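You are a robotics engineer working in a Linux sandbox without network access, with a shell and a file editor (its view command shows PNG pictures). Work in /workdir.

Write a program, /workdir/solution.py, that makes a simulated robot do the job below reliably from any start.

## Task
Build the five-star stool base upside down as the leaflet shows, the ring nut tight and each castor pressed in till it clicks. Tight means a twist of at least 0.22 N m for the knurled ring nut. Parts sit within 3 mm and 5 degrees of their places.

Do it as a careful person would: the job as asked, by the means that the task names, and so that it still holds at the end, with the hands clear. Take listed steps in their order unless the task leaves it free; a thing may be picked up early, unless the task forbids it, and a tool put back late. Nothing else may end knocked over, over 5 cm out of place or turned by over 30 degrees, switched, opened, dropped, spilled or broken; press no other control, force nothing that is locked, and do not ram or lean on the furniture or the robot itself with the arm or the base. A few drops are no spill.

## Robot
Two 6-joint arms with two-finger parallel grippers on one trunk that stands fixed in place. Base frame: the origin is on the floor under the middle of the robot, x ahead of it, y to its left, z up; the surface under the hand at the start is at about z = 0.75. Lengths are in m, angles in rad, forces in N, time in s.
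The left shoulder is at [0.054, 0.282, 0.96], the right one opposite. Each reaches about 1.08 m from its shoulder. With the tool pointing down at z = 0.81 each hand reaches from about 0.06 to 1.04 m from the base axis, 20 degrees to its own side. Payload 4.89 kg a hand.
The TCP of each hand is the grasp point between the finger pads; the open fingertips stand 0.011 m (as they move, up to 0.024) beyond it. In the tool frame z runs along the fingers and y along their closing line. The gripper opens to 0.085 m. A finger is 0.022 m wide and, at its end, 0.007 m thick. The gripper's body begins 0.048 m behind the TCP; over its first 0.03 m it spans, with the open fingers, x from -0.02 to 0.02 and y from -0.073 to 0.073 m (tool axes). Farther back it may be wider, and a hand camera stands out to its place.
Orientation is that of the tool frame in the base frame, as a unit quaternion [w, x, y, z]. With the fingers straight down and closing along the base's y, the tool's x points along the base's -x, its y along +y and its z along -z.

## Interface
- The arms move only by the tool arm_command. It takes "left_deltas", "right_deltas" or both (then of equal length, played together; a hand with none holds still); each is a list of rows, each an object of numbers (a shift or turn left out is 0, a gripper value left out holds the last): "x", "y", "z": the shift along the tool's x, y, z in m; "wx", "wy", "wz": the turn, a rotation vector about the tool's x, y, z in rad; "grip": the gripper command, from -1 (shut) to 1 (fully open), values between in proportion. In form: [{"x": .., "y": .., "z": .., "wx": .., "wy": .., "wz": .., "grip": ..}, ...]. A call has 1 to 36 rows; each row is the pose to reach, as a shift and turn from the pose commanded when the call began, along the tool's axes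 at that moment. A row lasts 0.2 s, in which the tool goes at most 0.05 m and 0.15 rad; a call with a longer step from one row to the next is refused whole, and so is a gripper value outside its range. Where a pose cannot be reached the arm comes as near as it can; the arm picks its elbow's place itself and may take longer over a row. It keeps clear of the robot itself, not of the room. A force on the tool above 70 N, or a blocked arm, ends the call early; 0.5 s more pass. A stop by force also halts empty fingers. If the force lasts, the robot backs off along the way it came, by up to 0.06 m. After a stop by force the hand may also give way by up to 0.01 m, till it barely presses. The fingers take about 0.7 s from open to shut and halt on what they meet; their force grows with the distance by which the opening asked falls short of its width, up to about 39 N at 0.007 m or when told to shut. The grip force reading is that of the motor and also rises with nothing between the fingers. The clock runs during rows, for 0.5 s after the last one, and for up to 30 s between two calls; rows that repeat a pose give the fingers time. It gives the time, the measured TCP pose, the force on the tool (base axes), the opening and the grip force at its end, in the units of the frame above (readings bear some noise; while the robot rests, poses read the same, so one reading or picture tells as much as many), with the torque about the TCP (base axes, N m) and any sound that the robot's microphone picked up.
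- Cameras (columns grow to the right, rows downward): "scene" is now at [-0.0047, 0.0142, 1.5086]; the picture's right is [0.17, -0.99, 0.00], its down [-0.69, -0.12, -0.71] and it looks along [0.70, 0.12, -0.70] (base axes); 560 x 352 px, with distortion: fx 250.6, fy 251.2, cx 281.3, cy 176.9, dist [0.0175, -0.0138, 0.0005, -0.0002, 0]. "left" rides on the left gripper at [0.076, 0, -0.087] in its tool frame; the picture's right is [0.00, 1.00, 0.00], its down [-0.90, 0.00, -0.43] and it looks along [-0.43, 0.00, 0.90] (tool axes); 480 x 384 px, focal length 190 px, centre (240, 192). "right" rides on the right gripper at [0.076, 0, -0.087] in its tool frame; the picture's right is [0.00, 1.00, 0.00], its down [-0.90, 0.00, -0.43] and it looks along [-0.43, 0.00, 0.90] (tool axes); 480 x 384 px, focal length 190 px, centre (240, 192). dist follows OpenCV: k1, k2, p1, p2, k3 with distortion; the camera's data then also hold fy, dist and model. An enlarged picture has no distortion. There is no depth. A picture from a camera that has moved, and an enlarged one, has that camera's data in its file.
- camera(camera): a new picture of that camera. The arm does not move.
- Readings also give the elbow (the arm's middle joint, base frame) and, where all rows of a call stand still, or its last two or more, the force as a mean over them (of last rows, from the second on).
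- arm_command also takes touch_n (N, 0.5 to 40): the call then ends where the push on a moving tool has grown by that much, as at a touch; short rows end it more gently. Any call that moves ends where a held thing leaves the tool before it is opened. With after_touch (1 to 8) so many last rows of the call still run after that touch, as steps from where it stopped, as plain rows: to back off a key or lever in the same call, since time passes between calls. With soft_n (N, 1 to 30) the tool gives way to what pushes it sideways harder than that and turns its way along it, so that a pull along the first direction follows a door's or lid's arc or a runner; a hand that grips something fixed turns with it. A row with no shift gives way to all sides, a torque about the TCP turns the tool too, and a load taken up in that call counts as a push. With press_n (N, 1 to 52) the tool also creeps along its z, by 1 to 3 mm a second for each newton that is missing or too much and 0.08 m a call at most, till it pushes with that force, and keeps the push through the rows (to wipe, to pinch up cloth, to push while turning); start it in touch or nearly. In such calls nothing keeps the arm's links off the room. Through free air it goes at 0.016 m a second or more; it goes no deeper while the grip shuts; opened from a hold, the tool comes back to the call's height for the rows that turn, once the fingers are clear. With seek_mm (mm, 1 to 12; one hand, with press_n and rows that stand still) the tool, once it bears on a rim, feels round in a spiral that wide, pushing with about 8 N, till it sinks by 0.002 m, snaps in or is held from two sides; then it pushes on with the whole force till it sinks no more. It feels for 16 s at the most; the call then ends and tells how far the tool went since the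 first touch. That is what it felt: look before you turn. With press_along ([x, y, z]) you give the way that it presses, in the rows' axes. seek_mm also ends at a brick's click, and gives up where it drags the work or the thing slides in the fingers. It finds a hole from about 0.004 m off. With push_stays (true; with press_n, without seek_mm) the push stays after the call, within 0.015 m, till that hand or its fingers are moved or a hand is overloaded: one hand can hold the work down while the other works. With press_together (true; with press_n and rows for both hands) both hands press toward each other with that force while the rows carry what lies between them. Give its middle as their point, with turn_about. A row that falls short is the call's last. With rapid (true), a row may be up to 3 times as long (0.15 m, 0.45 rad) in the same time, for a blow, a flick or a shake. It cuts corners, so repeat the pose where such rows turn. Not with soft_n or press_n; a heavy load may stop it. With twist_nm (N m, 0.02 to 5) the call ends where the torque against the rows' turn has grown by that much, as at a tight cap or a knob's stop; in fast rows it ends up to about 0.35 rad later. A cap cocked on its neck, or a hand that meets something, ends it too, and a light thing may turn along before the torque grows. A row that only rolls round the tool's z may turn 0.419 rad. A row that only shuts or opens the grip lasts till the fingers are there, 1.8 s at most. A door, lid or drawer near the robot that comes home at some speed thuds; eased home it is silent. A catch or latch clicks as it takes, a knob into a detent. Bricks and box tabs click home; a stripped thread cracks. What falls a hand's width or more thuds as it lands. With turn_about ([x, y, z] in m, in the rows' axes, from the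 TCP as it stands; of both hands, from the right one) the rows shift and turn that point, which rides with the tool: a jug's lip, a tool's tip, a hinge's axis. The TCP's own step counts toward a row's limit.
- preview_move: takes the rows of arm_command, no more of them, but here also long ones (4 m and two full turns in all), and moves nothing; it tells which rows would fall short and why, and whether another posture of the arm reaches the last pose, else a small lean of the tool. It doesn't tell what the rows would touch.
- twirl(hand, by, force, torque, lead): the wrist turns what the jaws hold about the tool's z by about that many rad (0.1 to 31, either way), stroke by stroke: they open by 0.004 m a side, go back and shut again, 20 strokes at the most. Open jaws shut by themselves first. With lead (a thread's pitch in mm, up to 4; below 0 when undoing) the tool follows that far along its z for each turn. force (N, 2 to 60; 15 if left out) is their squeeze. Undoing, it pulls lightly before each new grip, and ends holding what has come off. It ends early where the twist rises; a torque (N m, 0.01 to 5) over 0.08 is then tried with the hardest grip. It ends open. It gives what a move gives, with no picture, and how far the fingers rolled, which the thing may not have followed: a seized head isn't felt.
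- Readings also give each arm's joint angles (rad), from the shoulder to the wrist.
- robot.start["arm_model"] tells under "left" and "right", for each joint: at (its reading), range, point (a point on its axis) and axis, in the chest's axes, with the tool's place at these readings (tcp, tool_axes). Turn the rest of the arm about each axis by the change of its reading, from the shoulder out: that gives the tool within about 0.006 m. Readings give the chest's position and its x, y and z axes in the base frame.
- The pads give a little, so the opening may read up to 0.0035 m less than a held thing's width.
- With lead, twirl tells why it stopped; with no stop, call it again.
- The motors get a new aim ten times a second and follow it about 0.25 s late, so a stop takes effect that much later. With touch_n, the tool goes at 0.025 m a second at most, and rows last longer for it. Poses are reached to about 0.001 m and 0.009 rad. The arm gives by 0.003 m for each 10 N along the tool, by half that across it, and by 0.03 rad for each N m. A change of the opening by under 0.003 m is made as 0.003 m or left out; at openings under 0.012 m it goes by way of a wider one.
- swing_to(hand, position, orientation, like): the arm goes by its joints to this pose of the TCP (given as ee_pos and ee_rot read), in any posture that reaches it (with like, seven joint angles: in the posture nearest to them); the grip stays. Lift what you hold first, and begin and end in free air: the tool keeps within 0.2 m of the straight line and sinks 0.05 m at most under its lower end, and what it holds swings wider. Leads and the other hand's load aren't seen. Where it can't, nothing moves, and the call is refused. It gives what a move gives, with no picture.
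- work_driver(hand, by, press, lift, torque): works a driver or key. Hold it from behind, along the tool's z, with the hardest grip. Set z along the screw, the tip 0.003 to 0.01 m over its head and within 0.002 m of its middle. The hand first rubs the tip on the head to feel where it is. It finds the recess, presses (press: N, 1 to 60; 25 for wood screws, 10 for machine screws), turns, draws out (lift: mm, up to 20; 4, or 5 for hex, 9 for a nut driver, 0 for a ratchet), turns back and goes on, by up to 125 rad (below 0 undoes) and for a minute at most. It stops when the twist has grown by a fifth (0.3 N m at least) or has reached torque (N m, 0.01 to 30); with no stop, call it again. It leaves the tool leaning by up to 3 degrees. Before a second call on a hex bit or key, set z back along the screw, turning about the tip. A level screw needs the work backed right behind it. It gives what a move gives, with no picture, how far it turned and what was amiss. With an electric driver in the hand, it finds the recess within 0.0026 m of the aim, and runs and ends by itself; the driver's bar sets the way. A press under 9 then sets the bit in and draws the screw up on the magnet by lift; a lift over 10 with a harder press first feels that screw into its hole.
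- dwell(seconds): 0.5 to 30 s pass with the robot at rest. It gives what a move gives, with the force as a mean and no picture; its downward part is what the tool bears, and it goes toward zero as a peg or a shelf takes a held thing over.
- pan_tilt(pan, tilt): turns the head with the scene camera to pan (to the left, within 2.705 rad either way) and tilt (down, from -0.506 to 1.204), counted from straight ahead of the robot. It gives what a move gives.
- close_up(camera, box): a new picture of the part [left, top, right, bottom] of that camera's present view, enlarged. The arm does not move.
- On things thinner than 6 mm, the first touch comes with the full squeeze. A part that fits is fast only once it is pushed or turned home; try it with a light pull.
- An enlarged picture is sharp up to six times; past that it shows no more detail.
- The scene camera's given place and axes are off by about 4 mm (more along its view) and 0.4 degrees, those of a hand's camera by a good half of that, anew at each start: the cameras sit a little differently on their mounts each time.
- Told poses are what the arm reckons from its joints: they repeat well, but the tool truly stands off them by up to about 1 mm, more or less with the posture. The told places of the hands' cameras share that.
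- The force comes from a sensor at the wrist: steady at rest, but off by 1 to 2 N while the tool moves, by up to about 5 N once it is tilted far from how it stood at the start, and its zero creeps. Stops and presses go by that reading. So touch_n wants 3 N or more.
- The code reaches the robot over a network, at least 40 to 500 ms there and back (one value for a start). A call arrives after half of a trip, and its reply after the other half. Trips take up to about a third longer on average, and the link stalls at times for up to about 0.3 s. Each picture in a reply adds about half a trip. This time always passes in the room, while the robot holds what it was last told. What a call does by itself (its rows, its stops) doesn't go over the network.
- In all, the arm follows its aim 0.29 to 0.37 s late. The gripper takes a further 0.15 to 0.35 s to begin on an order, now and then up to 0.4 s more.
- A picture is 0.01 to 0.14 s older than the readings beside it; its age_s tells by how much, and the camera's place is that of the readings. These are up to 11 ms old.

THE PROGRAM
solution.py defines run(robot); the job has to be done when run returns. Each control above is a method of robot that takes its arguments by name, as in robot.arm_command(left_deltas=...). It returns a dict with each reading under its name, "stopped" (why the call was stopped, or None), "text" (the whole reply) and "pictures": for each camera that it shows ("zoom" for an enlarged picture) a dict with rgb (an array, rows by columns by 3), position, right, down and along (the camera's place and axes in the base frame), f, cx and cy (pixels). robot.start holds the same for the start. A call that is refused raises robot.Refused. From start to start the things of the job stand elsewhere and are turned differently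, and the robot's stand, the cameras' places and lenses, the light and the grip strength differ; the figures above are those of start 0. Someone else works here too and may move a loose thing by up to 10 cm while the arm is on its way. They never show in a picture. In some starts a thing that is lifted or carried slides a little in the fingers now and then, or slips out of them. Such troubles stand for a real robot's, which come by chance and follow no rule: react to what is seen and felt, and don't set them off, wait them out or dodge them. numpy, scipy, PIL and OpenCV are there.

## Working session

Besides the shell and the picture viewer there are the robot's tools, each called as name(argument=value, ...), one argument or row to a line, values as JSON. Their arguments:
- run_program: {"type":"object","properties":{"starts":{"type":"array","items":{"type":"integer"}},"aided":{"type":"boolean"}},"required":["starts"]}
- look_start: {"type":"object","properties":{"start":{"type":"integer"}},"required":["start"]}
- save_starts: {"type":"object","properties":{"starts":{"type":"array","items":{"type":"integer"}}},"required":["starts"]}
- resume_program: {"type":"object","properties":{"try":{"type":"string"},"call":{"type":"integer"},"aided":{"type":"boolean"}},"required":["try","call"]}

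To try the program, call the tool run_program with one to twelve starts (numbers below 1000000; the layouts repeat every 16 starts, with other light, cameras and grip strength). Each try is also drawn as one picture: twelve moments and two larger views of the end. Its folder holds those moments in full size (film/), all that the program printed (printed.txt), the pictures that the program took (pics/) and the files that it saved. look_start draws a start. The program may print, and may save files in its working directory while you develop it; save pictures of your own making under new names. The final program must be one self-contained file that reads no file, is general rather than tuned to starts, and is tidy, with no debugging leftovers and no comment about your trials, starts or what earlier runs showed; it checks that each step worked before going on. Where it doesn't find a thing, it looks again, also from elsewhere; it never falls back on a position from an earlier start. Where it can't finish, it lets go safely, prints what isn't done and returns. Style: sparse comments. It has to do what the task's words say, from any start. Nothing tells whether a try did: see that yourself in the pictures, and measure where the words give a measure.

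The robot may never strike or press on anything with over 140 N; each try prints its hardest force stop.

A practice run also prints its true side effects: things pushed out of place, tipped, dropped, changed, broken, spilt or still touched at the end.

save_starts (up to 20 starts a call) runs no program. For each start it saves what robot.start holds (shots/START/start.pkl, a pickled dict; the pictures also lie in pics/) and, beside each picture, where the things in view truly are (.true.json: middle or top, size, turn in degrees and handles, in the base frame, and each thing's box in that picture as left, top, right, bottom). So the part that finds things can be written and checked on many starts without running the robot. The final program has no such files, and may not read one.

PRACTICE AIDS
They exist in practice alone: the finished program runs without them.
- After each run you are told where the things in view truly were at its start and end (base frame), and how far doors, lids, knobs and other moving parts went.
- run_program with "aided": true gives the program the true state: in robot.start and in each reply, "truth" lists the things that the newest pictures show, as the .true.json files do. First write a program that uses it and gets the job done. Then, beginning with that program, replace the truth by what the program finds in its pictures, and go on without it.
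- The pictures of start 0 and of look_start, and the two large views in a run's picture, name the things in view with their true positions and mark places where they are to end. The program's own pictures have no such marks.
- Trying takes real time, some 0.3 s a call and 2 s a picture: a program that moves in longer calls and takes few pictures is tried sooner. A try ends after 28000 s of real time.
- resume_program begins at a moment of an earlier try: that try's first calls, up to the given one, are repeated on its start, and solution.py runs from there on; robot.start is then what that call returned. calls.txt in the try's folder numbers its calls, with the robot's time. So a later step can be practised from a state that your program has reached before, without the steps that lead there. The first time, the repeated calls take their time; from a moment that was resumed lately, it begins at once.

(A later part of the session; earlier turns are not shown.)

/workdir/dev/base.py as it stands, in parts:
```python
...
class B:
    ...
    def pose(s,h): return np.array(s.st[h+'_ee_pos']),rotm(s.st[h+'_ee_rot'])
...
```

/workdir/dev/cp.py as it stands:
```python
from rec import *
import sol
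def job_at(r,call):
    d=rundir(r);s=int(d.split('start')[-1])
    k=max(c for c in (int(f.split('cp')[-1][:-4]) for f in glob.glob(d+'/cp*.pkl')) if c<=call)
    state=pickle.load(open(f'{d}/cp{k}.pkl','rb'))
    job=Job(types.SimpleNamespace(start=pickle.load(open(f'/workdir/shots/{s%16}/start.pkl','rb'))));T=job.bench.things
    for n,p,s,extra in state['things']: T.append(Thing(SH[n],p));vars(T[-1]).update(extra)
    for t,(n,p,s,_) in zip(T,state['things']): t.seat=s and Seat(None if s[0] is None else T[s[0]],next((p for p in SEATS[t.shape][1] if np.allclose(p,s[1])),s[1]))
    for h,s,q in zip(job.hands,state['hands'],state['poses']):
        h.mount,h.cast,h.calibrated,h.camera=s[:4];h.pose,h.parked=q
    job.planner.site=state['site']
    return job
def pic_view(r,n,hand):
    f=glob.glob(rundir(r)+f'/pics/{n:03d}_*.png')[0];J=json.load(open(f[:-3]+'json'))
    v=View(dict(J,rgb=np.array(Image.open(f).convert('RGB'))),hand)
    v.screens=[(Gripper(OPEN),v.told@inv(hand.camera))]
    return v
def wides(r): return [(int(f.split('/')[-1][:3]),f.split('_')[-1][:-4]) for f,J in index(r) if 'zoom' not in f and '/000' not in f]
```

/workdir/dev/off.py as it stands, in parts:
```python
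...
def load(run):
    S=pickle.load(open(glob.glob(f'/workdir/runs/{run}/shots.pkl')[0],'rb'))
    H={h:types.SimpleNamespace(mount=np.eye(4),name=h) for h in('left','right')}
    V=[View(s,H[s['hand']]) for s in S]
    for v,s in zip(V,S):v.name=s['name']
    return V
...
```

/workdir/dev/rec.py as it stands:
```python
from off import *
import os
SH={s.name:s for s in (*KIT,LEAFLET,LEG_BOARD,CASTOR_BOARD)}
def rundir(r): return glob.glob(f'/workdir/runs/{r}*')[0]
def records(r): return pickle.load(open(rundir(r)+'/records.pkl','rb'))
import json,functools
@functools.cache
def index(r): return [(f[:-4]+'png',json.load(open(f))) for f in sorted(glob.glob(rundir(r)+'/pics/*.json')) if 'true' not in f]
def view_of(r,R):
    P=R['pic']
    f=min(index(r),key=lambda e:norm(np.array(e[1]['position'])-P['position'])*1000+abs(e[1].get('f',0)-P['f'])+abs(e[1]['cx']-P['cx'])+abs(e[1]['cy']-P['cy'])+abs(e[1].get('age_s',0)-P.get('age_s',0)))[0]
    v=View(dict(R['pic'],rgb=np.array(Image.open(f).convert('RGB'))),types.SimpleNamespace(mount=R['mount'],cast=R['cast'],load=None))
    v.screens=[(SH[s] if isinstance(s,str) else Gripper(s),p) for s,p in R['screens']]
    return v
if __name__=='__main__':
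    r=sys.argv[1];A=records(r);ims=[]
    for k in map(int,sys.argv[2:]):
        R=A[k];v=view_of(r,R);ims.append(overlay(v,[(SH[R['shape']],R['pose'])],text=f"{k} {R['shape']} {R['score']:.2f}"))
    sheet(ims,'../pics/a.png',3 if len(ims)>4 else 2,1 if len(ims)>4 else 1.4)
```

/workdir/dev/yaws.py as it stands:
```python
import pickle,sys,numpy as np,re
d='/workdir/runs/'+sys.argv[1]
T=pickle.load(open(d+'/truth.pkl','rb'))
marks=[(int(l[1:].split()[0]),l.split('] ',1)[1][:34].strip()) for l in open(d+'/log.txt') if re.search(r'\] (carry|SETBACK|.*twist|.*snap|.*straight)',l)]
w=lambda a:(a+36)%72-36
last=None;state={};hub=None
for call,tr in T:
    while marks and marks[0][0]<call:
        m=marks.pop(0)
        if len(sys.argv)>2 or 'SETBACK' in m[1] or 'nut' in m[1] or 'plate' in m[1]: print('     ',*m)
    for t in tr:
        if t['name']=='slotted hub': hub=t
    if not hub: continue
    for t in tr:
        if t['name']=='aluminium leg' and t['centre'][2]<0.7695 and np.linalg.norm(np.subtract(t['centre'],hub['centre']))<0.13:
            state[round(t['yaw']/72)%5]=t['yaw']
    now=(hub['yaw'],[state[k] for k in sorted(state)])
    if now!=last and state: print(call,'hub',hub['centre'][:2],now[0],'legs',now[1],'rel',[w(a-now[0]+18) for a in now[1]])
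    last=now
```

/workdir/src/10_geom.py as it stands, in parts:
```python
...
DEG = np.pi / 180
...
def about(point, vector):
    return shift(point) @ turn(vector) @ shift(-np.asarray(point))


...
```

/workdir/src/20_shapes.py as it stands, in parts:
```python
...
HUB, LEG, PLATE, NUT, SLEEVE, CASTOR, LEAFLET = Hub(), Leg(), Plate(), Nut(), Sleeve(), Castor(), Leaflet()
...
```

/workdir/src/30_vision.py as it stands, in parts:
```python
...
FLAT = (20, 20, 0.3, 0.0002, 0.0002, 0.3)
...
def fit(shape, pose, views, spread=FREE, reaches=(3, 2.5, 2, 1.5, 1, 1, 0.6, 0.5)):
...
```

run_program(
  starts=[14003,11008,8010,9004],
  aided=true,
)

```text
start 14003: the program ran to its end; ended at 1272 s after 656 calls; force stops 0; side effects: none; picture: runs/042_start14003/film.png
truly, at the start (base frame, m): slotted hub middle [0.78, 0.237, 0.783], turned -13.0 degrees; aluminium leg middle [0.607, 0.574, 0.777], turned -90.0 degrees; nylon sleeve middle [0.683, -0.083, 0.772], turned 76.0 degrees; aluminium leg middle [0.663, 0.574, 0.777], turned -90.0 degrees; nylon sleeve middle [0.755, -0.104, 0.771], turned 113.0 degrees; aluminium leg middle [0.719, 0.574, 0.777], turned -90.0 degrees; nylon sleeve middle [0.683, -0.129, 0.771], turned -125.0 degrees; aluminium leg middle [0.775, 0.574, 0.777], turned -90.0 degrees; nylon sleeve middle [0.797, -0.049, 0.771], turned -14.0 degrees; aluminium leg middle [0.831, 0.574, 0.777], turned -90.0 degrees; nylon sleeve middle [0.918, -0.07, 0.771], turned 61.0 degrees; retaining plate middle [0.922, 0.62, 0.767], turned -90.0 degrees; push-in castor middle [0.599, -0.202, 0.783], turned 0.0 degrees; push-in castor middle [0.618, -0.112, 0.783], turned 12.0 degrees; push-in castor middle [0.702, -0.189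, 0.783], turned 85.0 degrees; push-in castor middle [0.847, -0.108, 0.783], turned 69.0 degrees
truly, at the end (base frame, m): slotted hub middle [0.729, 0.233, 0.783], turned 15.0 degrees; aluminium leg middle [0.773, 0.341, 0.768], turned 69.0 degrees; nylon sleeve middle [0.926, 0.219, 0.776], turned 40.0 degrees; aluminium leg middle [0.638, 0.304, 0.768], turned 140.0 degrees; nylon sleeve middle [0.801, 0.412, 0.776], turned 143.0 degrees; aluminium leg middle [0.761, 0.114, 0.768], turned -75.0 degrees; nylon sleeve middle [0.566, 0.124, 0.776], turned -167.0 degrees; aluminium leg middle [0.85, 0.223, 0.768], turned -3.0 degrees; nylon sleeve middle [0.58, 0.352, 0.776], turned 21.0 degrees; aluminium leg middle [0.63, 0.164, 0.768], turned -147.0 degrees; nylon sleeve middle [0.781, 0.041, 0.776], turned 59.0 degrees; retaining plate middle [0.729, 0.229, 0.794], turned -118.0 degrees; push-in castor middle [0.785, 0.026, 0.81], turned -75.0 degrees; push-in castor middle [0.568, 0.363, 0.81], turned 140.0 degrees; push-in castor middle [0.553, 0.115, 0.81], turned -146.0 degrees; push-in castor middle [0.806, 0.426, 0.81], turned 69.0 degrees
Trying again: a leg slipped out of the fingers.
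The base is built.

start 11008: the program ran to its end; ended at 1188 s after 641 calls; force stops 0; side effects: none; picture: runs/042_start11008/film.png
truly, at the start (base frame, m): slotted hub middle [0.823, 0.167, 0.783], turned -49.0 degrees; aluminium leg middle [0.607, 0.524, 0.777], turned -90.0 degrees; nylon sleeve middle [0.579, -0.253, 0.771], turned -141.0 degrees; aluminium leg middle [0.663, 0.524, 0.777], turned -90.0 degrees; nylon sleeve middle [0.763, -0.091, 0.771], turned -55.0 degrees; aluminium leg middle [0.719, 0.524, 0.777], turned -90.0 degrees; nylon sleeve middle [0.715, -0.09, 0.771], turned -56.0 degrees; aluminium leg middle [0.775, 0.524, 0.777], turned -90.0 degrees; nylon sleeve middle [0.796, -0.011, 0.762], turned 110.0 degrees; aluminium leg middle [0.831, 0.524, 0.777], turned -90.0 degrees; nylon sleeve middle [0.897, -0.112, 0.771], turned -69.0 degrees; retaining plate middle [0.922, 0.57, 0.767], turned -90.0 degrees; push-in castor middle [0.591, -0.164, 0.785], turned 168.0 degrees; push-in castor middle [0.668, -0.158, 0.803], turned -91.0 degrees; push-in castor middle [0.819, -0.256, 0.783], turned -62.0 degrees; push-in castor middle [1.004, -0.111, 0.774], turned 104.0 degrees
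truly, at the end (base frame, m): slotted hub middle [0.724, 0.183, 0.783], turned -57.0 degrees; aluminium leg middle [0.629, 0.257, 0.768], turned 140.0 degrees; aluminium leg middle [0.764, 0.291, 0.768], turned 68.0 degrees; nylon sleeve middle [0.571, 0.305, 0.776], turned -42.0 degrees; aluminium leg middle [0.839, 0.173, 0.768], turned -4.0 degrees; nylon sleeve middle [0.555, 0.077, 0.776], turned -52.0 degrees; aluminium leg middle [0.75, 0.065, 0.768], turned -76.0 degrees; nylon sleeve middle [0.793, 0.362, 0.776], turned 137.0 degrees; aluminium leg middle [0.619, 0.117, 0.768], turned -148.0 degrees; nylon sleeve middle [0.769, -0.009, 0.776], turned -73.0 degrees; retaining plate middle [0.721, 0.181, 0.794], turned -123.0 degrees; push-in castor middle [0.799, 0.376, 0.81], turned 68.0 degrees; push-in castor middle [0.542, 0.069, 0.81], turned -148.0 degrees; push-in castor middle [0.931, 0.167, 0.81], turned -4.0 degrees; push-in castor middle [0.559, 0.316, 0.81], turned 140.0 degrees; push-in castor middle [0.772, -0.024, 0.81], turned -76.0 degrees
The base is built.

start 8010: the program ran to its end; ended at 1101 s after 596 calls; force stops 0; side effects: none; picture: runs/042_start8010/film.png
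truly, at the start (base frame, m): slotted hub middle [0.744, 0.226, 0.783], turned -132.0 degrees; aluminium leg middle [0.61, 0.553, 0.777], turned -88.0 degrees; nylon sleeve middle [0.587, -0.039, 0.771], turned 32.0 degrees; aluminium leg middle [0.666, 0.554, 0.777], turned -88.0 degrees; nylon sleeve middle [0.684, -0.01, 0.771], turned -143.0 degrees; aluminium leg middle [0.722, 0.556, 0.777], turned -88.0 degrees; nylon sleeve middle [0.728, -0.112, 0.771], turned -81.0 degrees; aluminium leg middle [0.778, 0.557, 0.777], turned -88.0 degrees; nylon sleeve middle [0.838, 0.074, 0.762], turned 136.0 degrees; aluminium leg middle [0.834, 0.559, 0.777], turned -88.0 degrees; nylon sleeve middle [0.859, -0.068, 0.771], turned 54.0 degrees; retaining plate middle [0.924, 0.607, 0.767], turned -88.0 degrees; push-in castor middle [0.574, -0.241, 0.777], turned 131.0 degrees; push-in castor middle [0.618, -0.118, 0.783], turned 52.0 degrees; push-in castor middle [0.741, -0.199, 0.783], turned -7.0 degrees; push-in castor middle [1.001, -0.118, 0.774], turned 81.0 degrees
truly, at the end (base frame, m): slotted hub middle [0.732, 0.216, 0.783], turned -129.0 degrees; aluminium leg middle [0.636, 0.292, 0.768], turned 142.0 degrees; nylon sleeve middle [0.925, 0.211, 0.776], turned 62.0 degrees; aluminium leg middle [0.771, 0.33, 0.768], turned 69.0 degrees; nylon sleeve middle [0.567, 0.11, 0.776], turned -142.0 degrees; aluminium leg middle [0.762, 0.103, 0.768], turned -74.0 degrees; nylon sleeve middle [0.576, 0.339, 0.776], turned -38.0 degrees; aluminium leg middle [0.849, 0.213, 0.768], turned -2.0 degrees; nylon sleeve middle [0.797, 0.401, 0.776], turned 159.0 degrees; aluminium leg middle [0.63, 0.152, 0.768], turned -146.0 degrees; nylon sleeve middle [0.783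, 0.03, 0.776], turned 56.0 degrees; retaining plate middle [0.729, 0.219, 0.794], turned -123.0 degrees; push-in castor middle [0.787, 0.015, 0.81], turned -73.0 degrees; push-in castor middle [0.554, 0.101, 0.81], turned -147.0 degrees; push-in castor middle [0.564, 0.349, 0.81], turned 142.0 degrees; push-in castor middle [0.94, 0.21, 0.81], turned -1.0 degrees
The base is built.

start 9004: the program ran to its end; ended at 1487 s after 723 calls; force stops 0; side effects: none; picture: runs/042_start9004/film.png
truly, at the start (base frame, m): slotted hub middle [0.79, 0.138, 0.783], turned -25.0 degrees; aluminium leg middle [0.608, 0.475, 0.777], turned -90.0 degrees; nylon sleeve middle [0.607, -0.183, 0.771], turned -74.0 degrees; aluminium leg middle [0.664, 0.475, 0.777], turned -90.0 degrees; nylon sleeve middle [0.773, -0.073, 0.76], turned 157.0 degrees; aluminium leg middle [0.72, 0.476, 0.777], turned -90.0 degrees; nylon sleeve middle [0.567, -0.106, 0.762], turned -33.0 degrees; aluminium leg middle [0.776, 0.476, 0.777], turned -90.0 degrees; nylon sleeve middle [0.988, -0.115, 0.762], turned -104.0 degrees; aluminium leg middle [0.832, 0.476, 0.777], turned -90.0 degrees; nylon sleeve middle [0.836, -0.118, 0.771], turned 50.0 degrees; retaining plate middle [0.922, 0.522, 0.767], turned -90.0 degrees; push-in castor middle [0.565, -0.301, 0.782], turned -22.0 degrees; push-in castor middle [0.751, -0.213, 0.783], turned -169.0 degrees; push-in castor middle [0.754, -0.307, 0.783], turned 12.0 degrees; push-in castor middle [0.82, -0.213, 0.803], turned -90.0 degrees
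truly, at the end (base frame, m): slotted hub middle [0.724, 0.132, 0.783], turned -59.0 degrees; aluminium leg middle [0.768, 0.239, 0.768], turned 66.0 degrees; nylon sleeve middle [0.575, 0.259, 0.776], turned -42.0 degrees; aluminium leg middle [0.631, 0.209, 0.768], turned 138.0 degrees; aluminium leg middle [0.747, 0.014, 0.768], turned -78.0 degrees; nylon sleeve middle [0.553, 0.03, 0.776], turned -30.0 degrees; aluminium leg middle [0.84, 0.119, 0.768], turned -5.0 degrees; aluminium leg middle [0.618, 0.069, 0.768], turned -149.0 degrees; retaining plate middle [0.721, 0.13, 0.794], turned -129.0 degrees; push-in castor middle [0.563, 0.27, 0.81], turned 138.0 degrees; push-in castor middle [0.806, 0.323, 0.81], turned 66.0 degrees; push-in castor middle [0.931, 0.111, 0.81], turned -6.0 degrees; push-in castor middle [0.766, -0.075, 0.81], turned -77.0 degrees; push-in castor middle [0.539, 0.022, 0.81], turned -149.0 degrees; knurled ring nut middle [0.721, 0.13, 0.809], turned -130.0 degrees
Trying again: the fingers missed a sleeve.
Trying again: a castor was not found.
The base is built.
```

```bash
cd /workdir && for s in 14003 11008 8010 9004; do echo == $s; grep -E "gauge|straight|swung|SETBACK" runs/042_start$s/log.txt | sed 's/np.float64//g' | cut -c1-200; done
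```

```text
== 14003
[140 t230 c42] SETBACK a leg slipped out of the fingers
[585 t1142 c107]   gauge 0.93 68.81 [((70.1), (1.53)), ((-146.2), (0.87)), ((-2.4), (0.74)), ((-73.3), (1.64)), ((142.8), (1.97))]
[590 t1158 c107]   straight 1.97 [-2.32  1.48 17.43]
[591 t1159 c107]   swung [-1.  -1.3  0.9] [ 0.07  0.03 -0.08]
[599 t1177 c108]   straight 0.87 [-2.7  -1.53 17.85]
[600 t1178 c108]   swung [0.  0.6 0.6] [-0.01  0.02  0.22]
[607 t1194 c108]   straight 1.53 [-1.38  1.   17.37]
[608 t1195 c108]   swung [-0.5  1.   1.1] [-0.02  0.11 -0.07]
[615 t1212 c108]   straight 1.64 [-0.68 -1.97 17.16]
[616 t1212 c108]   swung [0.2 0.2 1.4] [-0.03  0.07  0.12]
[623 t1225 c108]   straight 0.74 [-0.02 -0.15 17.42]
[624 t1226 c108]   swung [-1.9 -0.9  1.3] [-0.03  0.01  0.41]
[636 t1234 c111]   gauge 0.94 68.86 [((69.0), (0.04)), ((-147.4), (-0.19)), ((-3.6), (-0.2)), ((-75.3), (-0.12)), ((140.4), (-0.52))]
[641 t1250 c111]   straight -0.52 [-3.05  0.86 17.57]
[642 t1251 c111]   swung [1.2 1.  0.5] [0.07 0.09 0.07]
[654 t1261 c113]   gauge 0.91 68.77 [((69.0), (0.21)), ((-147.4), (-0.05)), ((-3.6), (-0.08)), ((-75.3), (-0.02)), ((140.5), (-0.02))]
== 11008
[538 t1007 c94]   gauge 0.89 -2.69 [((-1.1), (1.53)), ((-145.0), (1.57)), ((70.6), (1.42)), ((-72.7), (1.63)), ((142.0), (0.54))]
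[543 t1022 c94]   straight 1.42 [ 0.46  1.52 17.03]
[544 t1023 c94]   swung [-0.7  0.8  0.4] [-0.01  0.04 -0.03]
[552 t1041 c95]   straight 1.57 [-2.92  0.28 18.16]
[553 t1042 c95]   swung [ 0.3 -0.8  1.1] [-0.09  0.   -0.14]
[560 t1054 c95]   straight 1.63 [-1.09 -1.9  16.59]
[561 t1055 c95]   swung [0.9 0.7 0.2] [-0.09 -0.03 -0.06]
[568 t1067 c95]   straight 1.53 [ 0.44 -0.56 17.2 ]
[569 t1068 c95]   swung [0.2 1.3 0.4] [ 0.11 -0.05 -0.1 ]
[576 t1082 c95]   straight 0.54 [-1.89  2.01 17.21]
[577 t1083 c95]   swung [ 0.2 -1.1  0.4] [-0.07  0.13 -0.15]
[589 t1093 c97]   gauge 0.87 -3.58 [((-2.2), (1.37)), ((-146.2), (1.35)), ((69.4), (1.19)), ((-74.4), (1.17)), ((141.5), (1.26))]
[594 t1108 c97]   straight 1.19 [ 0.69  1.51 16.79]
[595 t1109 c97]   swung [-1.3  1.3  0.6] [ 0.07  0.15 -0.27]
[602 t1124 c98]   straight 1.35 [-3.06  0.08 18.16]
[603 t1125 c98]   swung [ 1.  -1.4  0.2] [-0.02  0.05 -0.09]
[610 t1138 c98]   straight 1.17 [-1.23 -1.81 16.87]
[611 t1139 c98]   swung [1.7 1.3 0.4] [ 0.07  0.11 -0.01]
[618 t1150 c98]   straight 1.37 [ 0.51 -0.68 17.21]
[619 t1152 c98]   swung [-0.1  1.5  1.2] [ 0.   -0.05 -0.04]
[626 t1165 c98]   straight 1.26 [-2.03  1.95 17.52]
[627 t1166 c98]   swung [-0.7 -1.2  0. ] [ 0.02  0.04 -0.09]
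[639 t1177 c101]   gauge 0.84 -3.64 [((-3.6), (0.15)), ((-147.9), (-0.11)), ((68.3), (0.16)), ((-75.6), (0.05)), ((140.3), (0.08))]
== 8010
[540 t1011 c104]   gauge 0.85 69.85 [((142.3), (0.33)), ((70.3), (0.39)), ((-71.2), (0.83)), ((-144.9), (0.95)), ((-2.2), (-0.16))]
[545 t1026 c105]   straight 0.95 [-2.5   0.26 18.15]
[548 t1029 c105]   swung [ 3.9 -3.8 -0.5] [-0.14  0.07 -0.77]
[555 t1042 c105]   straight 0.83 [-0.91 -0.98 16.79]
[556 t1043 c105]   swung [ 2.9 -0.3 -0.5] [ 0.07 -0.08 -0.29]
[568 t1052 c107]   gauge 0.88 69.57 [((142.3), (0.71)), ((70.3), (0.71)), ((-71.9), (0.39)), ((-145.9), (0.2)), ((-2.2), (0.11))]
[573 t1066 c107]   straight 0.71 [-0.49  2.14 16.83]
[574 t1067 c107]   swung [-0.3  0.2 -0.5] [ 0.   -0.19  0.12]
[581 t1079 c107]   straight 0.71 [-2.09  1.83 18.11]
[582 t1080 c107]   swung [-1.  -1.9  2.4] [ 0.   -0.03 -0.01]
[594 t1091 c109]   gauge 0.92 69.6 [((141.8), (0.1)), ((69.3), (-0.08)), ((-73.7), (0.36)), ((-145.9), (0.14)), ((-2.1), (0.11))]
== 9004
[378 t741 c67] SETBACK the fingers missed a sleeve
[571 t1202 c122] SETBACK a castor was not found
[634 t1320 c134]   gauge 0.86 -5.07 [((68.7), (2.18)), ((140.7), (2.0)), ((-2.4), (2.91)), ((-74.7), (2.29)), ((-146.9), (2.12))]
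[639 t1338 c134]   straight 2.12 [-2.52 -0.84 17.49]
[640 t1339 c134]   swung [ 0.  -0.7  0.7] [ 0.11 -0.06  0.1 ]
[647 t1353 c134]   straight 2.29 [-0.48 -1.34 17.24]
[648 t1354 c134]   swung [-0.6 -0.9  0.6] [0.11 0.01 0.2 ]
[655 t1368 c134]   straight 2.91 [ 0.42 -0.12 17.34]
[657 t1370 c134]   swung [-0.5  2.3  0.5] [ 0.14  0.   -0.25]
[664 t1383 c135]   straight 2.18 [-0.53  1.3  17.08]
[665 t1384 c135]   swung [-0.9 -1.3  1.5] [ 0.1  -0.08  0.19]
[672 t1398 c135]   straight 2.0 [-2.4   1.08 17.  ]
[673 t1399 c135]   swung [-1.2 -2.8  3.7] [ 0.08  0.05 -0.02]
[685 t1411 c137]   gauge 0.88 -5.56 [((66.8), (0.87)), ((139.2), (0.8)), ((-5.3), (0.3)), ((-77.2), (0.61)), ((-149.4), (0.35))]
[690 t1427 c137]   straight 0.61 [-0.46 -1.63 17.06]
[692 t1429 c137]   swung [-3.2 -0.5  1. ] [0.06 0.01 0.55]
[700 t1448 c137]   straight 0.87 [-0.51  1.26 17.33]
[701 t1449 c137]   swung [ 1.  -0.4  1.2] [0.02 0.05 0.22]
[708 t1463 c138]   straight 0.8 [-2.18  0.94 17.23]
[709 t1464 c138]   swung [-1.8  0.1  1.3] [ 0.18 -0.02  0.08]
[721 t1475 c140]   gauge 0.88 -5.48 [((65.7), (-0.42)), ((138.3), (-0.01)), ((-5.3), (0.19)), ((-77.7), (-0.22)), ((-149.4), (0.22))]
```

View /workdir/runs/042_start9004/film.png

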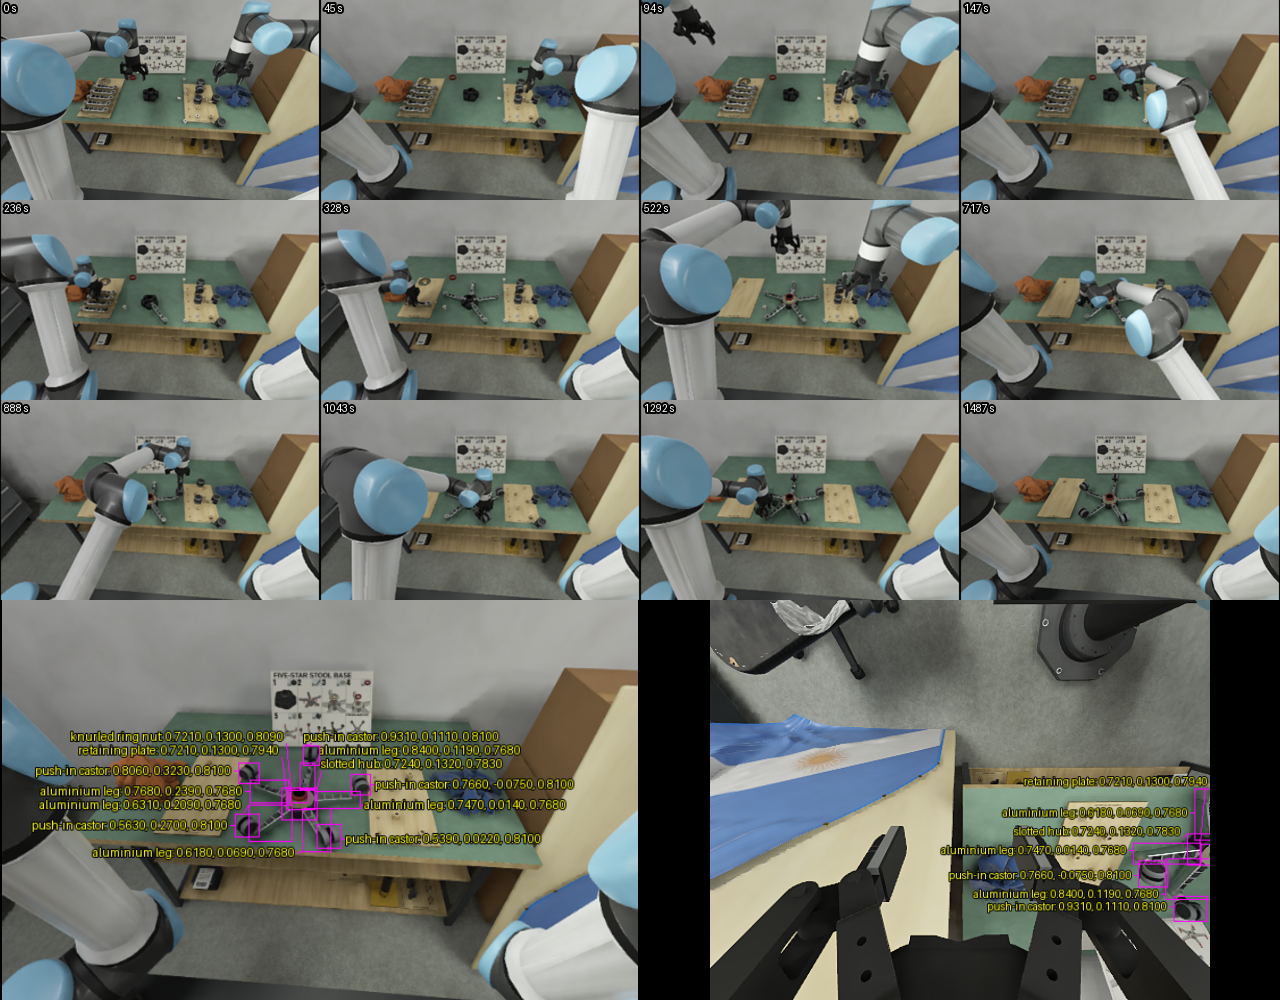

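```bash
cd /workdir && for s in 11008 8010 9004 14003; do echo == $s; python3 dev/yaws.py 042_start$s | tail -12 | cut -c1-150; done
```

```text
== 11008
440 hub [0.723, 0.183] -57.0 legs [-1.0, 71.0, 142.0, -145.0, -73.0] rel [2.0, 2.0, 1.0, 2.0, 2.0]
453 hub [0.723, 0.183] -57.0 legs [-1.0, 70.0, 142.0, -145.0, -73.0] rel [2.0, 1.0, 1.0, 2.0, 2.0]
549 hub [0.724, 0.183] -57.0 legs [-1.0, 69.0, 142.0, -145.0, -73.0] rel [2.0, 0.0, 1.0, 2.0, 2.0]
557 hub [0.724, 0.183] -57.0 legs [-1.0, 69.0, 142.0, -147.0, -73.0] rel [2.0, 0.0, 1.0, 0.0, 2.0]
565 hub [0.724, 0.183] -57.0 legs [-1.0, 69.0, 142.0, -147.0, -75.0] rel [2.0, 0.0, 1.0, 0.0, 0.0]
573 hub [0.724, 0.183] -57.0 legs [-2.0, 69.0, 142.0, -147.0, -75.0] rel [1.0, 0.0, 1.0, 0.0, 0.0]
583 hub [0.724, 0.183] -57.0 legs [-2.0, 69.0, 141.0, -147.0, -75.0] rel [1.0, 0.0, 0.0, 0.0, 0.0]
599 hub [0.724, 0.183] -57.0 legs [-2.0, 68.0, 141.0, -147.0, -75.0] rel [1.0, -1.0, 0.0, 0.0, 0.0]
607 hub [0.724, 0.183] -57.0 legs [-2.0, 68.0, 141.0, -148.0, -75.0] rel [1.0, -1.0, 0.0, -1.0, 0.0]
615 hub [0.724, 0.183] -57.0 legs [-2.0, 68.0, 141.0, -148.0, -76.0] rel [1.0, -1.0, 0.0, -1.0, -1.0]
623 hub [0.724, 0.183] -57.0 legs [-4.0, 68.0, 141.0, -148.0, -76.0] rel [-1.0, -1.0, 0.0, -1.0, -1.0]
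633 hub [0.724, 0.183] -57.0 legs [-4.0, 68.0, 140.0, -148.0, -76.0] rel [-1.0, -1.0, -1.0, -1.0, -1.0]
== 8010
134 hub [0.73, 0.217] -126.0 legs [0.0, -144.0, -72.0] rel [0.0, 0.0, 0.0]
150 hub [0.73, 0.217] -126.0 legs [0.0, 72.0, -144.0, -72.0] rel [0.0, 0.0, 0.0, 0.0]
168 hub [0.73, 0.217] -126.0 legs [0.0, 72.0, 144.0, -144.0, -72.0] rel [0.0, 0.0, 0.0, 0.0, 0.0]
      170 carry retaining plate left cost 1.
      186 carry ring nut left cost 1.58 [950
242 hub [0.731, 0.216] -127.0 legs [-1.0, 71.0, 143.0, -145.0, -73.0] rel [0.0, 0.0, 0.0, 0.0, 0.0]
266 hub [0.732, 0.216] -130.0 legs [-1.0, 71.0, 143.0, -145.0, -73.0] rel [3.0, 3.0, 3.0, 3.0, 3.0]
406 hub [0.732, 0.215] -129.0 legs [-1.0, 70.0, 142.0, -145.0, -73.0] rel [2.0, 1.0, 1.0, 2.0, 2.0]
520 hub [0.732, 0.215] -129.0 legs [-2.0, 70.0, 142.0, -145.0, -73.0] rel [1.0, 1.0, 1.0, 2.0, 2.0]
552 hub [0.732, 0.216] -129.0 legs [-2.0, 70.0, 142.0, -146.0, -73.0] rel [1.0, 1.0, 1.0, 1.0, 2.0]
562 hub [0.732, 0.216] -129.0 legs [-2.0, 70.0, 142.0, -146.0, -74.0] rel [1.0, 1.0, 1.0, 1.0, 1.0]
578 hub [0.732, 0.216] -129.0 legs [-2.0, 69.0, 142.0, -146.0, -74.0] rel [1.0, 0.0, 1.0, 1.0, 1.0]
== 9004
555 hub [0.723, 0.133] -59.0 legs [-2.0, 69.0, 141.0, -147.0, -74.0] rel [3.0, 2.0, 2.0, 2.0, 3.0]
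      571 SETBACK a castor was not found
575 hub [0.723, 0.133] -59.0 legs [-2.0, 69.0, 141.0, -147.0, -75.0] rel [3.0, 2.0, 2.0, 2.0, 2.0]
613 hub [0.723, 0.133] -58.0 legs [-2.0, 69.0, 141.0, -147.0, -75.0] rel [2.0, 1.0, 1.0, 1.0, 1.0]
644 hub [0.724, 0.133] -58.0 legs [-2.0, 69.0, 141.0, -149.0, -75.0] rel [2.0, 1.0, 1.0, -1.0, 1.0]
652 hub [0.724, 0.133] -58.0 legs [-2.0, 69.0, 141.0, -149.0, -77.0] rel [2.0, 1.0, 1.0, -1.0, -1.0]
661 hub [0.724, 0.132] -59.0 legs [-5.0, 69.0, 141.0, -149.0, -77.0] rel [0.0, 2.0, 2.0, 0.0, 0.0]
669 hub [0.724, 0.132] -59.0 legs [-5.0, 67.0, 141.0, -149.0, -77.0] rel [0.0, 0.0, 2.0, 0.0, 0.0]
679 hub [0.724, 0.132] -59.0 legs [-5.0, 67.0, 139.0, -149.0, -77.0] rel [0.0, 0.0, 0.0, 0.0, 0.0]
697 hub [0.724, 0.132] -59.0 legs [-5.0, 67.0, 139.0, -149.0, -78.0] rel [0.0, 0.0, 0.0, 0.0, -1.0]
705 hub [0.724, 0.132] -59.0 legs [-5.0, 66.0, 139.0, -149.0, -78.0] rel [0.0, -1.0, 0.0, 0.0, -1.0]
715 hub [0.724, 0.132] -59.0 legs [-5.0, 66.0, 138.0, -149.0, -78.0] rel [0.0, -1.0, -1.0, 0.0, -1.0]
== 14003
228 hub [0.728, 0.232] 18.0 legs [-1.0, 72.0, 144.0, -144.0, -72.0] rel [-1.0, 0.0, 0.0, 0.0, 0.0]
249 hub [0.728, 0.232] 17.0 legs [-1.0, 72.0, 144.0, -144.0, -72.0] rel [0.0, 1.0, 1.0, 1.0, 1.0]
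268 hub [0.728, 0.233] 17.0 legs [-1.0, 71.0, 143.0, -145.0, -73.0] rel [0.0, 0.0, 0.0, 0.0, 0.0]
300 hub [0.729, 0.233] 14.0 legs [-2.0, 71.0, 143.0, -146.0, -73.0] rel [2.0, 3.0, 3.0, 2.0, 3.0]
316 hub [0.729, 0.233] 14.0 legs [-2.0, 70.0, 143.0, -146.0, -73.0] rel [2.0, 2.0, 3.0, 2.0, 3.0]
369 hub [0.729, 0.233] 14.0 legs [-2.0, 70.0, 143.0, -145.0, -73.0] rel [2.0, 2.0, 3.0, 3.0, 3.0]
410 hub [0.729, 0.233] 15.0 legs [-2.0, 70.0, 142.0, -146.0, -73.0] rel [1.0, 1.0, 1.0, 1.0, 2.0]
596 hub [0.729, 0.233] 15.0 legs [-2.0, 70.0, 140.0, -146.0, -73.0] rel [1.0, 1.0, -1.0, 1.0, 2.0]
604 hub [0.729, 0.233] 15.0 legs [-2.0, 70.0, 140.0, -147.0, -73.0] rel [1.0, 1.0, -1.0, 0.0, 2.0]
612 hub [0.729, 0.233] 15.0 legs [-2.0, 69.0, 140.0, -147.0, -73.0] rel [1.0, 0.0, -1.0, 0.0, 2.0]
620 hub [0.729, 0.233] 15.0 legs [-2.0, 69.0, 140.0, -147.0, -75.0] rel [1.0, 0.0, -1.0, 0.0, 0.0]
630 hub [0.729, 0.233] 15.0 legs [-3.0, 69.0, 140.0, -147.0, -75.0] rel [0.0, 0.0, -1.0, 0.0, 0.0]
```

```bash
cd /workdir && grep -E "see#[0-9]+ hub" runs/042_start11008/log.txt | tail -3 | cut -c1-170; cat dev/show.py; sed -n 1,30p src/30_vision.py
```

```text
[533 t1007 c93]   see#176 hub 0.89 moved [ 0.86  0.03 -0.03] [-0.   -0.   -0.34] at [721.42 180.23 749.08] tilt 0.0
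[584 t1093 c96]   see#192 hub 0.87 moved [-0.03  0.15  0.  ] [ 0.  -0.  -0.9] at [721.33 180.31 749.08] tilt 0.0
[634 t1177 c100]   see#208 hub 0.84 moved [ 0.   -0.31  0.  ] [ 0.   -0.   -0.06] at [721.38 180.06 749.09] tilt 0.0
from cp import *
ims=[]
for a in sys.argv[1:]:
    r,ks=a.split(':')
    r=r.replace('/','_start')
    for k in map(int,ks.split(',')):
        R=records(r)[k];v=view_of(r,R);ims.append(overlay(v,[(SH[R['shape']],R['pose'])],text=f"{k} {R['shape']} {R['score']:.2f}"))
sheet(ims,'/workdir/pics/a.png',3,1)
# ---------------------------------------------------------------- vision

Match = namedtuple('Match', 'pose score weight', defaults=(None, 0.0, 0.0))
CHROMA = {'green': (-0.17, -0.11), 'wood': (0.1, -0.25), 'grey': (0.0, 0.0), 'red': (0.6, -0.08),
          'orange': (0.38, -0.45), 'blue': (-0.18, 0.28)}
FREE = (20, 20, 20, 0.3, 0.3, 0.3)
NEAR = (20, 20, 2.5, 0.3, 0.3, 0.3)
LEVEL = (20, 20, 2.5, 0.0002, 0.0002, 0.3)
FLAT = (20, 20, 0.3, 0.0002, 0.0002, 0.3)
STEADY = (0.6, 0.6, 0.3, 0.0002, 0.0002, 0.3)
BINS = 12


class View:
    """One picture of a hand's camera."""

    def __init__(self, picture, hand):
        self.rgb, self.f, self.hand = np.asarray(picture['rgb'], np.float32), picture['f'], hand
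        self.centre = np.array([picture['cx'], picture['cy']]) - 0.5
        self.size = np.array(self.rgb.shape[1::-1])
        self.told = camera_pose(picture)
        self.screens = []
        self.maps = {}

    @property
    def pose(self):
        return self.told @ self.hand.mount

    @property
    def eye(self):
```

```bash
cd /workdir/dev && cat > q.py <<'E'
from cp import *
import glob
for d in sorted(glob.glob('/workdir/runs/042_*')):
    r=d.split('/')[-1]
    Rs=records(r)
    for k,R in enumerate(Rs):
        if R['shape']=='hub' and R['call']>500:
            v=view_of(r,R)
            out=[]
            for a in (-3,-1.5,-0.7,0,0.7,1.5,3):
                m=fit(HUB,about(R['pose'][:3,3],Z*a*DEG)@R['pose'],[v],FLAT)
                m2=fit(HUB,m.pose,[v],FLAT)
                out.append((round(float(np.arctan2(m.pose[1,0],m.pose[0,0])/DEG),2),round(float(np.arctan2(m2.pose[1,0],m2.pose[0,0])/DEG),2)))
            print(r,k,out)
E
python3 q.py; python3 show.py 042/11008:176,192
```

```text
042_start11008 176 [(-3.24, -2.76), (-2.77, -2.68), (-2.71, -2.68), (-2.69, -2.64), (-2.72, -2.73), (-2.7, -2.67), (-2.7, -2.71)]
042_start11008 192 [(-3.59, -3.58), (-3.59, -3.58), (-3.58, -3.57), (-3.58, -3.59), (-3.59, -3.56), (-3.57, -3.59), (-3.57, -3.58)]
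042_start11008 208 [(-3.67, -3.66), (-3.68, -3.68), (-3.69, -3.69), (-3.67, -3.7), (-3.67, -3.68), (-3.68, -3.67), (-3.66, -3.67)]
042_start14003 182 [(68.82, 68.79), (68.82, 68.82), (68.8, 68.83), (68.8, 68.81), (68.79, 68.79), (68.8, 68.79), (68.82, 68.8)]
042_start14003 198 [(68.87, 68.85), (68.9, 68.85), (68.86, 68.86), (68.89, 68.87), (68.87, 68.83), (68.89, 68.87), (68.88, 68.89)]
042_start14003 210 [(68.79, 68.75), (68.76, 68.79), (68.77, 68.78), (68.74, 68.77), (68.76, 68.74), (68.76, 68.78), (68.78, 68.74)]
042_start8010 179 [(69.85, 69.86), (69.86, 69.86), (69.84, 69.84), (69.85, 69.85), (69.86, 69.85), (69.86, 69.85), (69.86, 69.85)]
042_start8010 192 [(69.54, 69.56), (69.53, 69.64), (69.46, 69.58), (69.62, 69.61), (69.66, 69.64), (69.69, 69.46), (69.6, 69.67)]
042_start8010 205 [(69.56, 69.56), (69.54, 69.57), (69.58, 69.58), (69.62, 69.57), (69.57, 69.56), (69.57, 69.56), (69.57, 69.59)]
042_start9004 203 [(-5.07, -5.04), (-4.47, -4.52), (-4.5, -4.42), (-5.03, -4.45), (-4.45, -4.43), (-4.47, -4.46), (-4.43, -4.61)]
042_start9004 219 [(-5.58, -5.65), (-5.61, -5.63), (-5.63, -5.64), (-5.64, -5.61), (-5.64, -5.6), (-5.63, -5.62), (-5.63, -5.59)]
042_start9004 233 [(-5.47, -5.48), (-5.47, -5.47), (-5.47, -5.46), (-5.46, -5.47), (-5.48, -5.48), (-5.47, -5.48), (-5.47, -5.45)]
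```

View /workdir/pics/a.png

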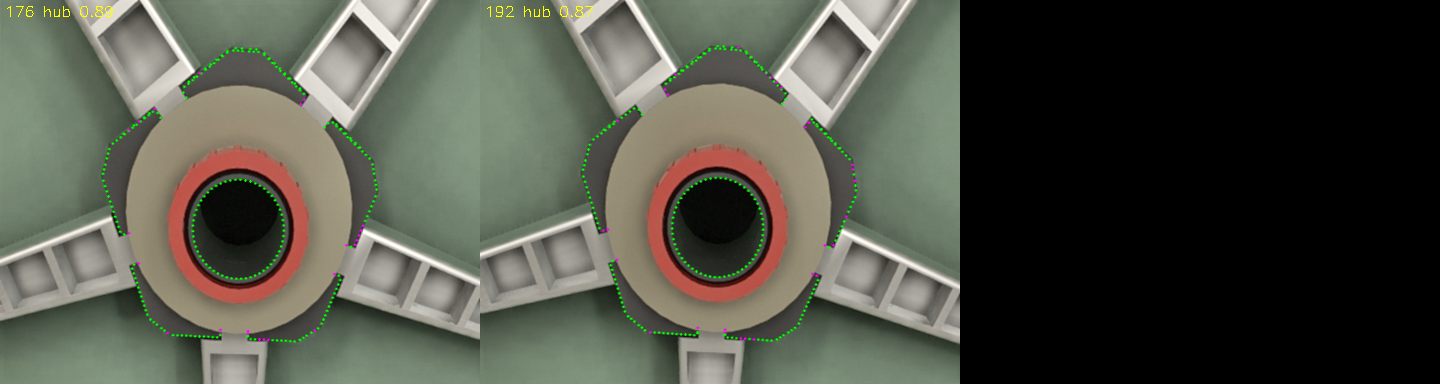

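```bash
cd /workdir && python3 - <<'E'
import pickle,glob
for f in sorted(glob.glob('/workdir/runs/042*/truth.pkl')):
    T=pickle.load(open(f,'rb'));last=None;out=[]
    for c,tr in T:
        d={t['name']:t for t in tr}
        if 'knurled ring nut' in d and 'slotted hub' in d and c>200:
            now=((d['knurled ring nut']['yaw']-d['slotted hub']['yaw'])%360,d['knurled ring nut']['centre'][2])
            if now!=last: out.append((c,*now))
            last=now
    print(f.split('/')[-2],out)
E
ls runs/041_start11008 runs/041_start11008/pics | head -20; cat runs/041_start11008/printed.txt; head -5 runs/041_start11008/calls.txt
```

```text
042_start11008 []
042_start14003 []
042_start8010 []
042_start9004 []
runs/041_start11008:
calls.txt
film.png
printed.txt
solution.py
Trying again: the sleeve is not where it was.
Trying again: a castor did not click.
Trying again: a castor is not in its seat.
Trying again: the fingers did not get round a castor.
The base is built.
1 2.9 s arm_command
2 3.0 s camera
3 3.3 s close_up
4 3.5 s close_up
5 3.7 s close_upls: cannot access 'runs/041_start11008/pics': No such file or directory
```

```bash
cd /workdir && python3 - <<'E'
import pickle,glob
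for f in sorted(glob.glob('/workdir/runs/042*/truth.pkl')):
    T=pickle.load(open(f,'rb'));last=None;out=[];hub=None
    for c,tr in T:
        d={t['name']:t for t in tr}
        hub=d.get('slotted hub',hub)
        for n in d:
          if 'nut' in n and c>200:
            now=((d[n]['yaw']-hub['yaw'])%360,d[n]['centre'][2])
            if now!=last: out.append((c,*now))
            last=now
    print(f.split('/')[-2],out, set(t['name'] for c,tr in T for t in tr))
E
```

```text
042_start11008 [] {'aluminium leg', 'slotted hub', 'push-in castor', 'retaining plate', 'nylon sleeve'}
042_start14003 [] {'aluminium leg', 'slotted hub', 'push-in castor', 'retaining plate', 'nylon sleeve'}
042_start8010 [] {'aluminium leg', 'slotted hub', 'push-in castor', 'retaining plate', 'nylon sleeve'}
042_start9004 [] {'aluminium leg', 'slotted hub', 'push-in castor', 'retaining plate', 'nylon sleeve'}
```

View /workdir/runs/041_start11008/film.png

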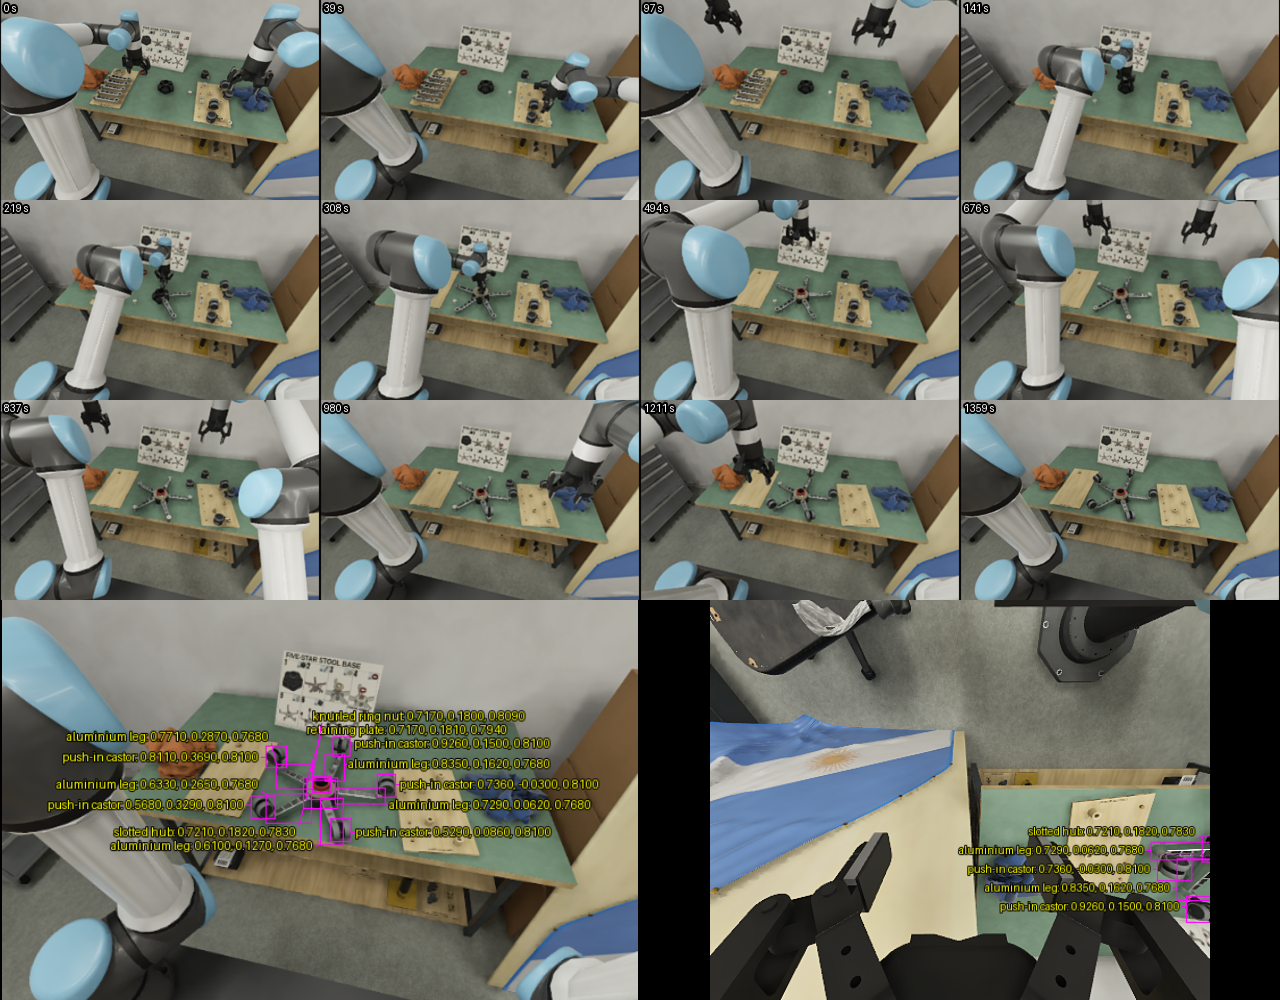

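```bash
cd /workdir && awk '$2>660 && $2<845 {printf "%s:%s:%s ", $1,$2,substr($4,1,3)}' runs/041_start11008/calls.txt; cat > solution.py <<'E'
def run(robot):
    s=robot.start
    for h in ('left','right'): print(h,s[h+'_ee_pos'],s[h+'_finger_gap'],s[h+'_contact_force'])
    print(s.get('stopped'))
    r=robot.camera(camera='scene')
    print([(t['name'][:6],t['centre'],t['yaw']) for t in r['truth'] if 'sleeve' not in t['name']])
    robot.camera(camera='left');robot.camera(camera='right')
E
```

```text
378:660.2:clo 379:663.3:arm 380:663.4:cam 381:663.6:clo 382:663.8:clo 383:664.1:clo 384:664.3:clo 385:668.1:arm 386:672.2:arm 387:672.3:cam 388:672.6:clo 389:672.8:clo 390:673.0:clo 391:673.2:clo 392:676.0:clo 393:676.5:clo 394:677.4:clo 395:679.3:clo 396:680.9:clo 397:682.5:clo 398:684.2:clo 399:685.5:clo 400:688.3:clo 401:690.1:clo 402:692.0:clo 403:693.9:clo 404:695.6:clo 405:697.4:clo 406:708.5:clo 407:712.5:arm 408:716.2:arm 409:721.3:arm 410:721.5:clo 411:724.4:arm 412:724.6:clo 413:726.5:arm 414:729.2:arm 415:731.1:arm 416:732.2:arm 417:735.0:arm 418:735.1:clo 419:737.5:arm 420:738.4:arm 421:738.5:clo 422:740.0:arm 423:740.2:clo 424:741.8:arm 425:742.7:arm 426:744.0:arm 427:745.2:arm 428:745.3:clo 429:747.1:arm 430:747.3:clo 431:748.8:arm 432:749.7:arm 433:750.6:arm 434:752.0:arm 435:753.1:arm 436:753.2:clo 437:755.3:arm 438:755.5:clo 439:756.8:arm 440:757.7:arm 441:759.0:arm 442:760.5:arm 443:767.6:arm 444:769.5:arm 445:771.5:arm 446:773.6:arm 447:774.8:arm 448:776.1:arm 449:777.2:arm 450:781.2:arm 451:784.9:arm 452:788.6:arm 453:791.8:arm 454:791.9:clo 455:795.7:arm 456:795.8:cam 457:796.0:clo 458:796.2:clo 459:796.5:clo 460:796.7:clo 461:800.5:arm 462:803.6:arm 463:803.7:cam 464:804.0:clo 465:804.2:clo 466:804.4:clo 467:804.6:clo 468:807.5:arm 469:811.3:arm 470:816.0:arm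 471:816.1:clo 472:817.7:arm 473:818.8:arm 474:824.4:arm 475:824.5:clo 476:828.6:arm 477:828.7:cam 478:829.0:clo 479:829.2:clo 480:829.4:clo 481:829.6:clo 482:833.4:arm 483:836.7:arm 484:836.9:cam 485:837.1:clo 486:837.3:clo 487:837.5:clo 488:837.8:clo 489:839.9:clo 490:844.3:arm 
```

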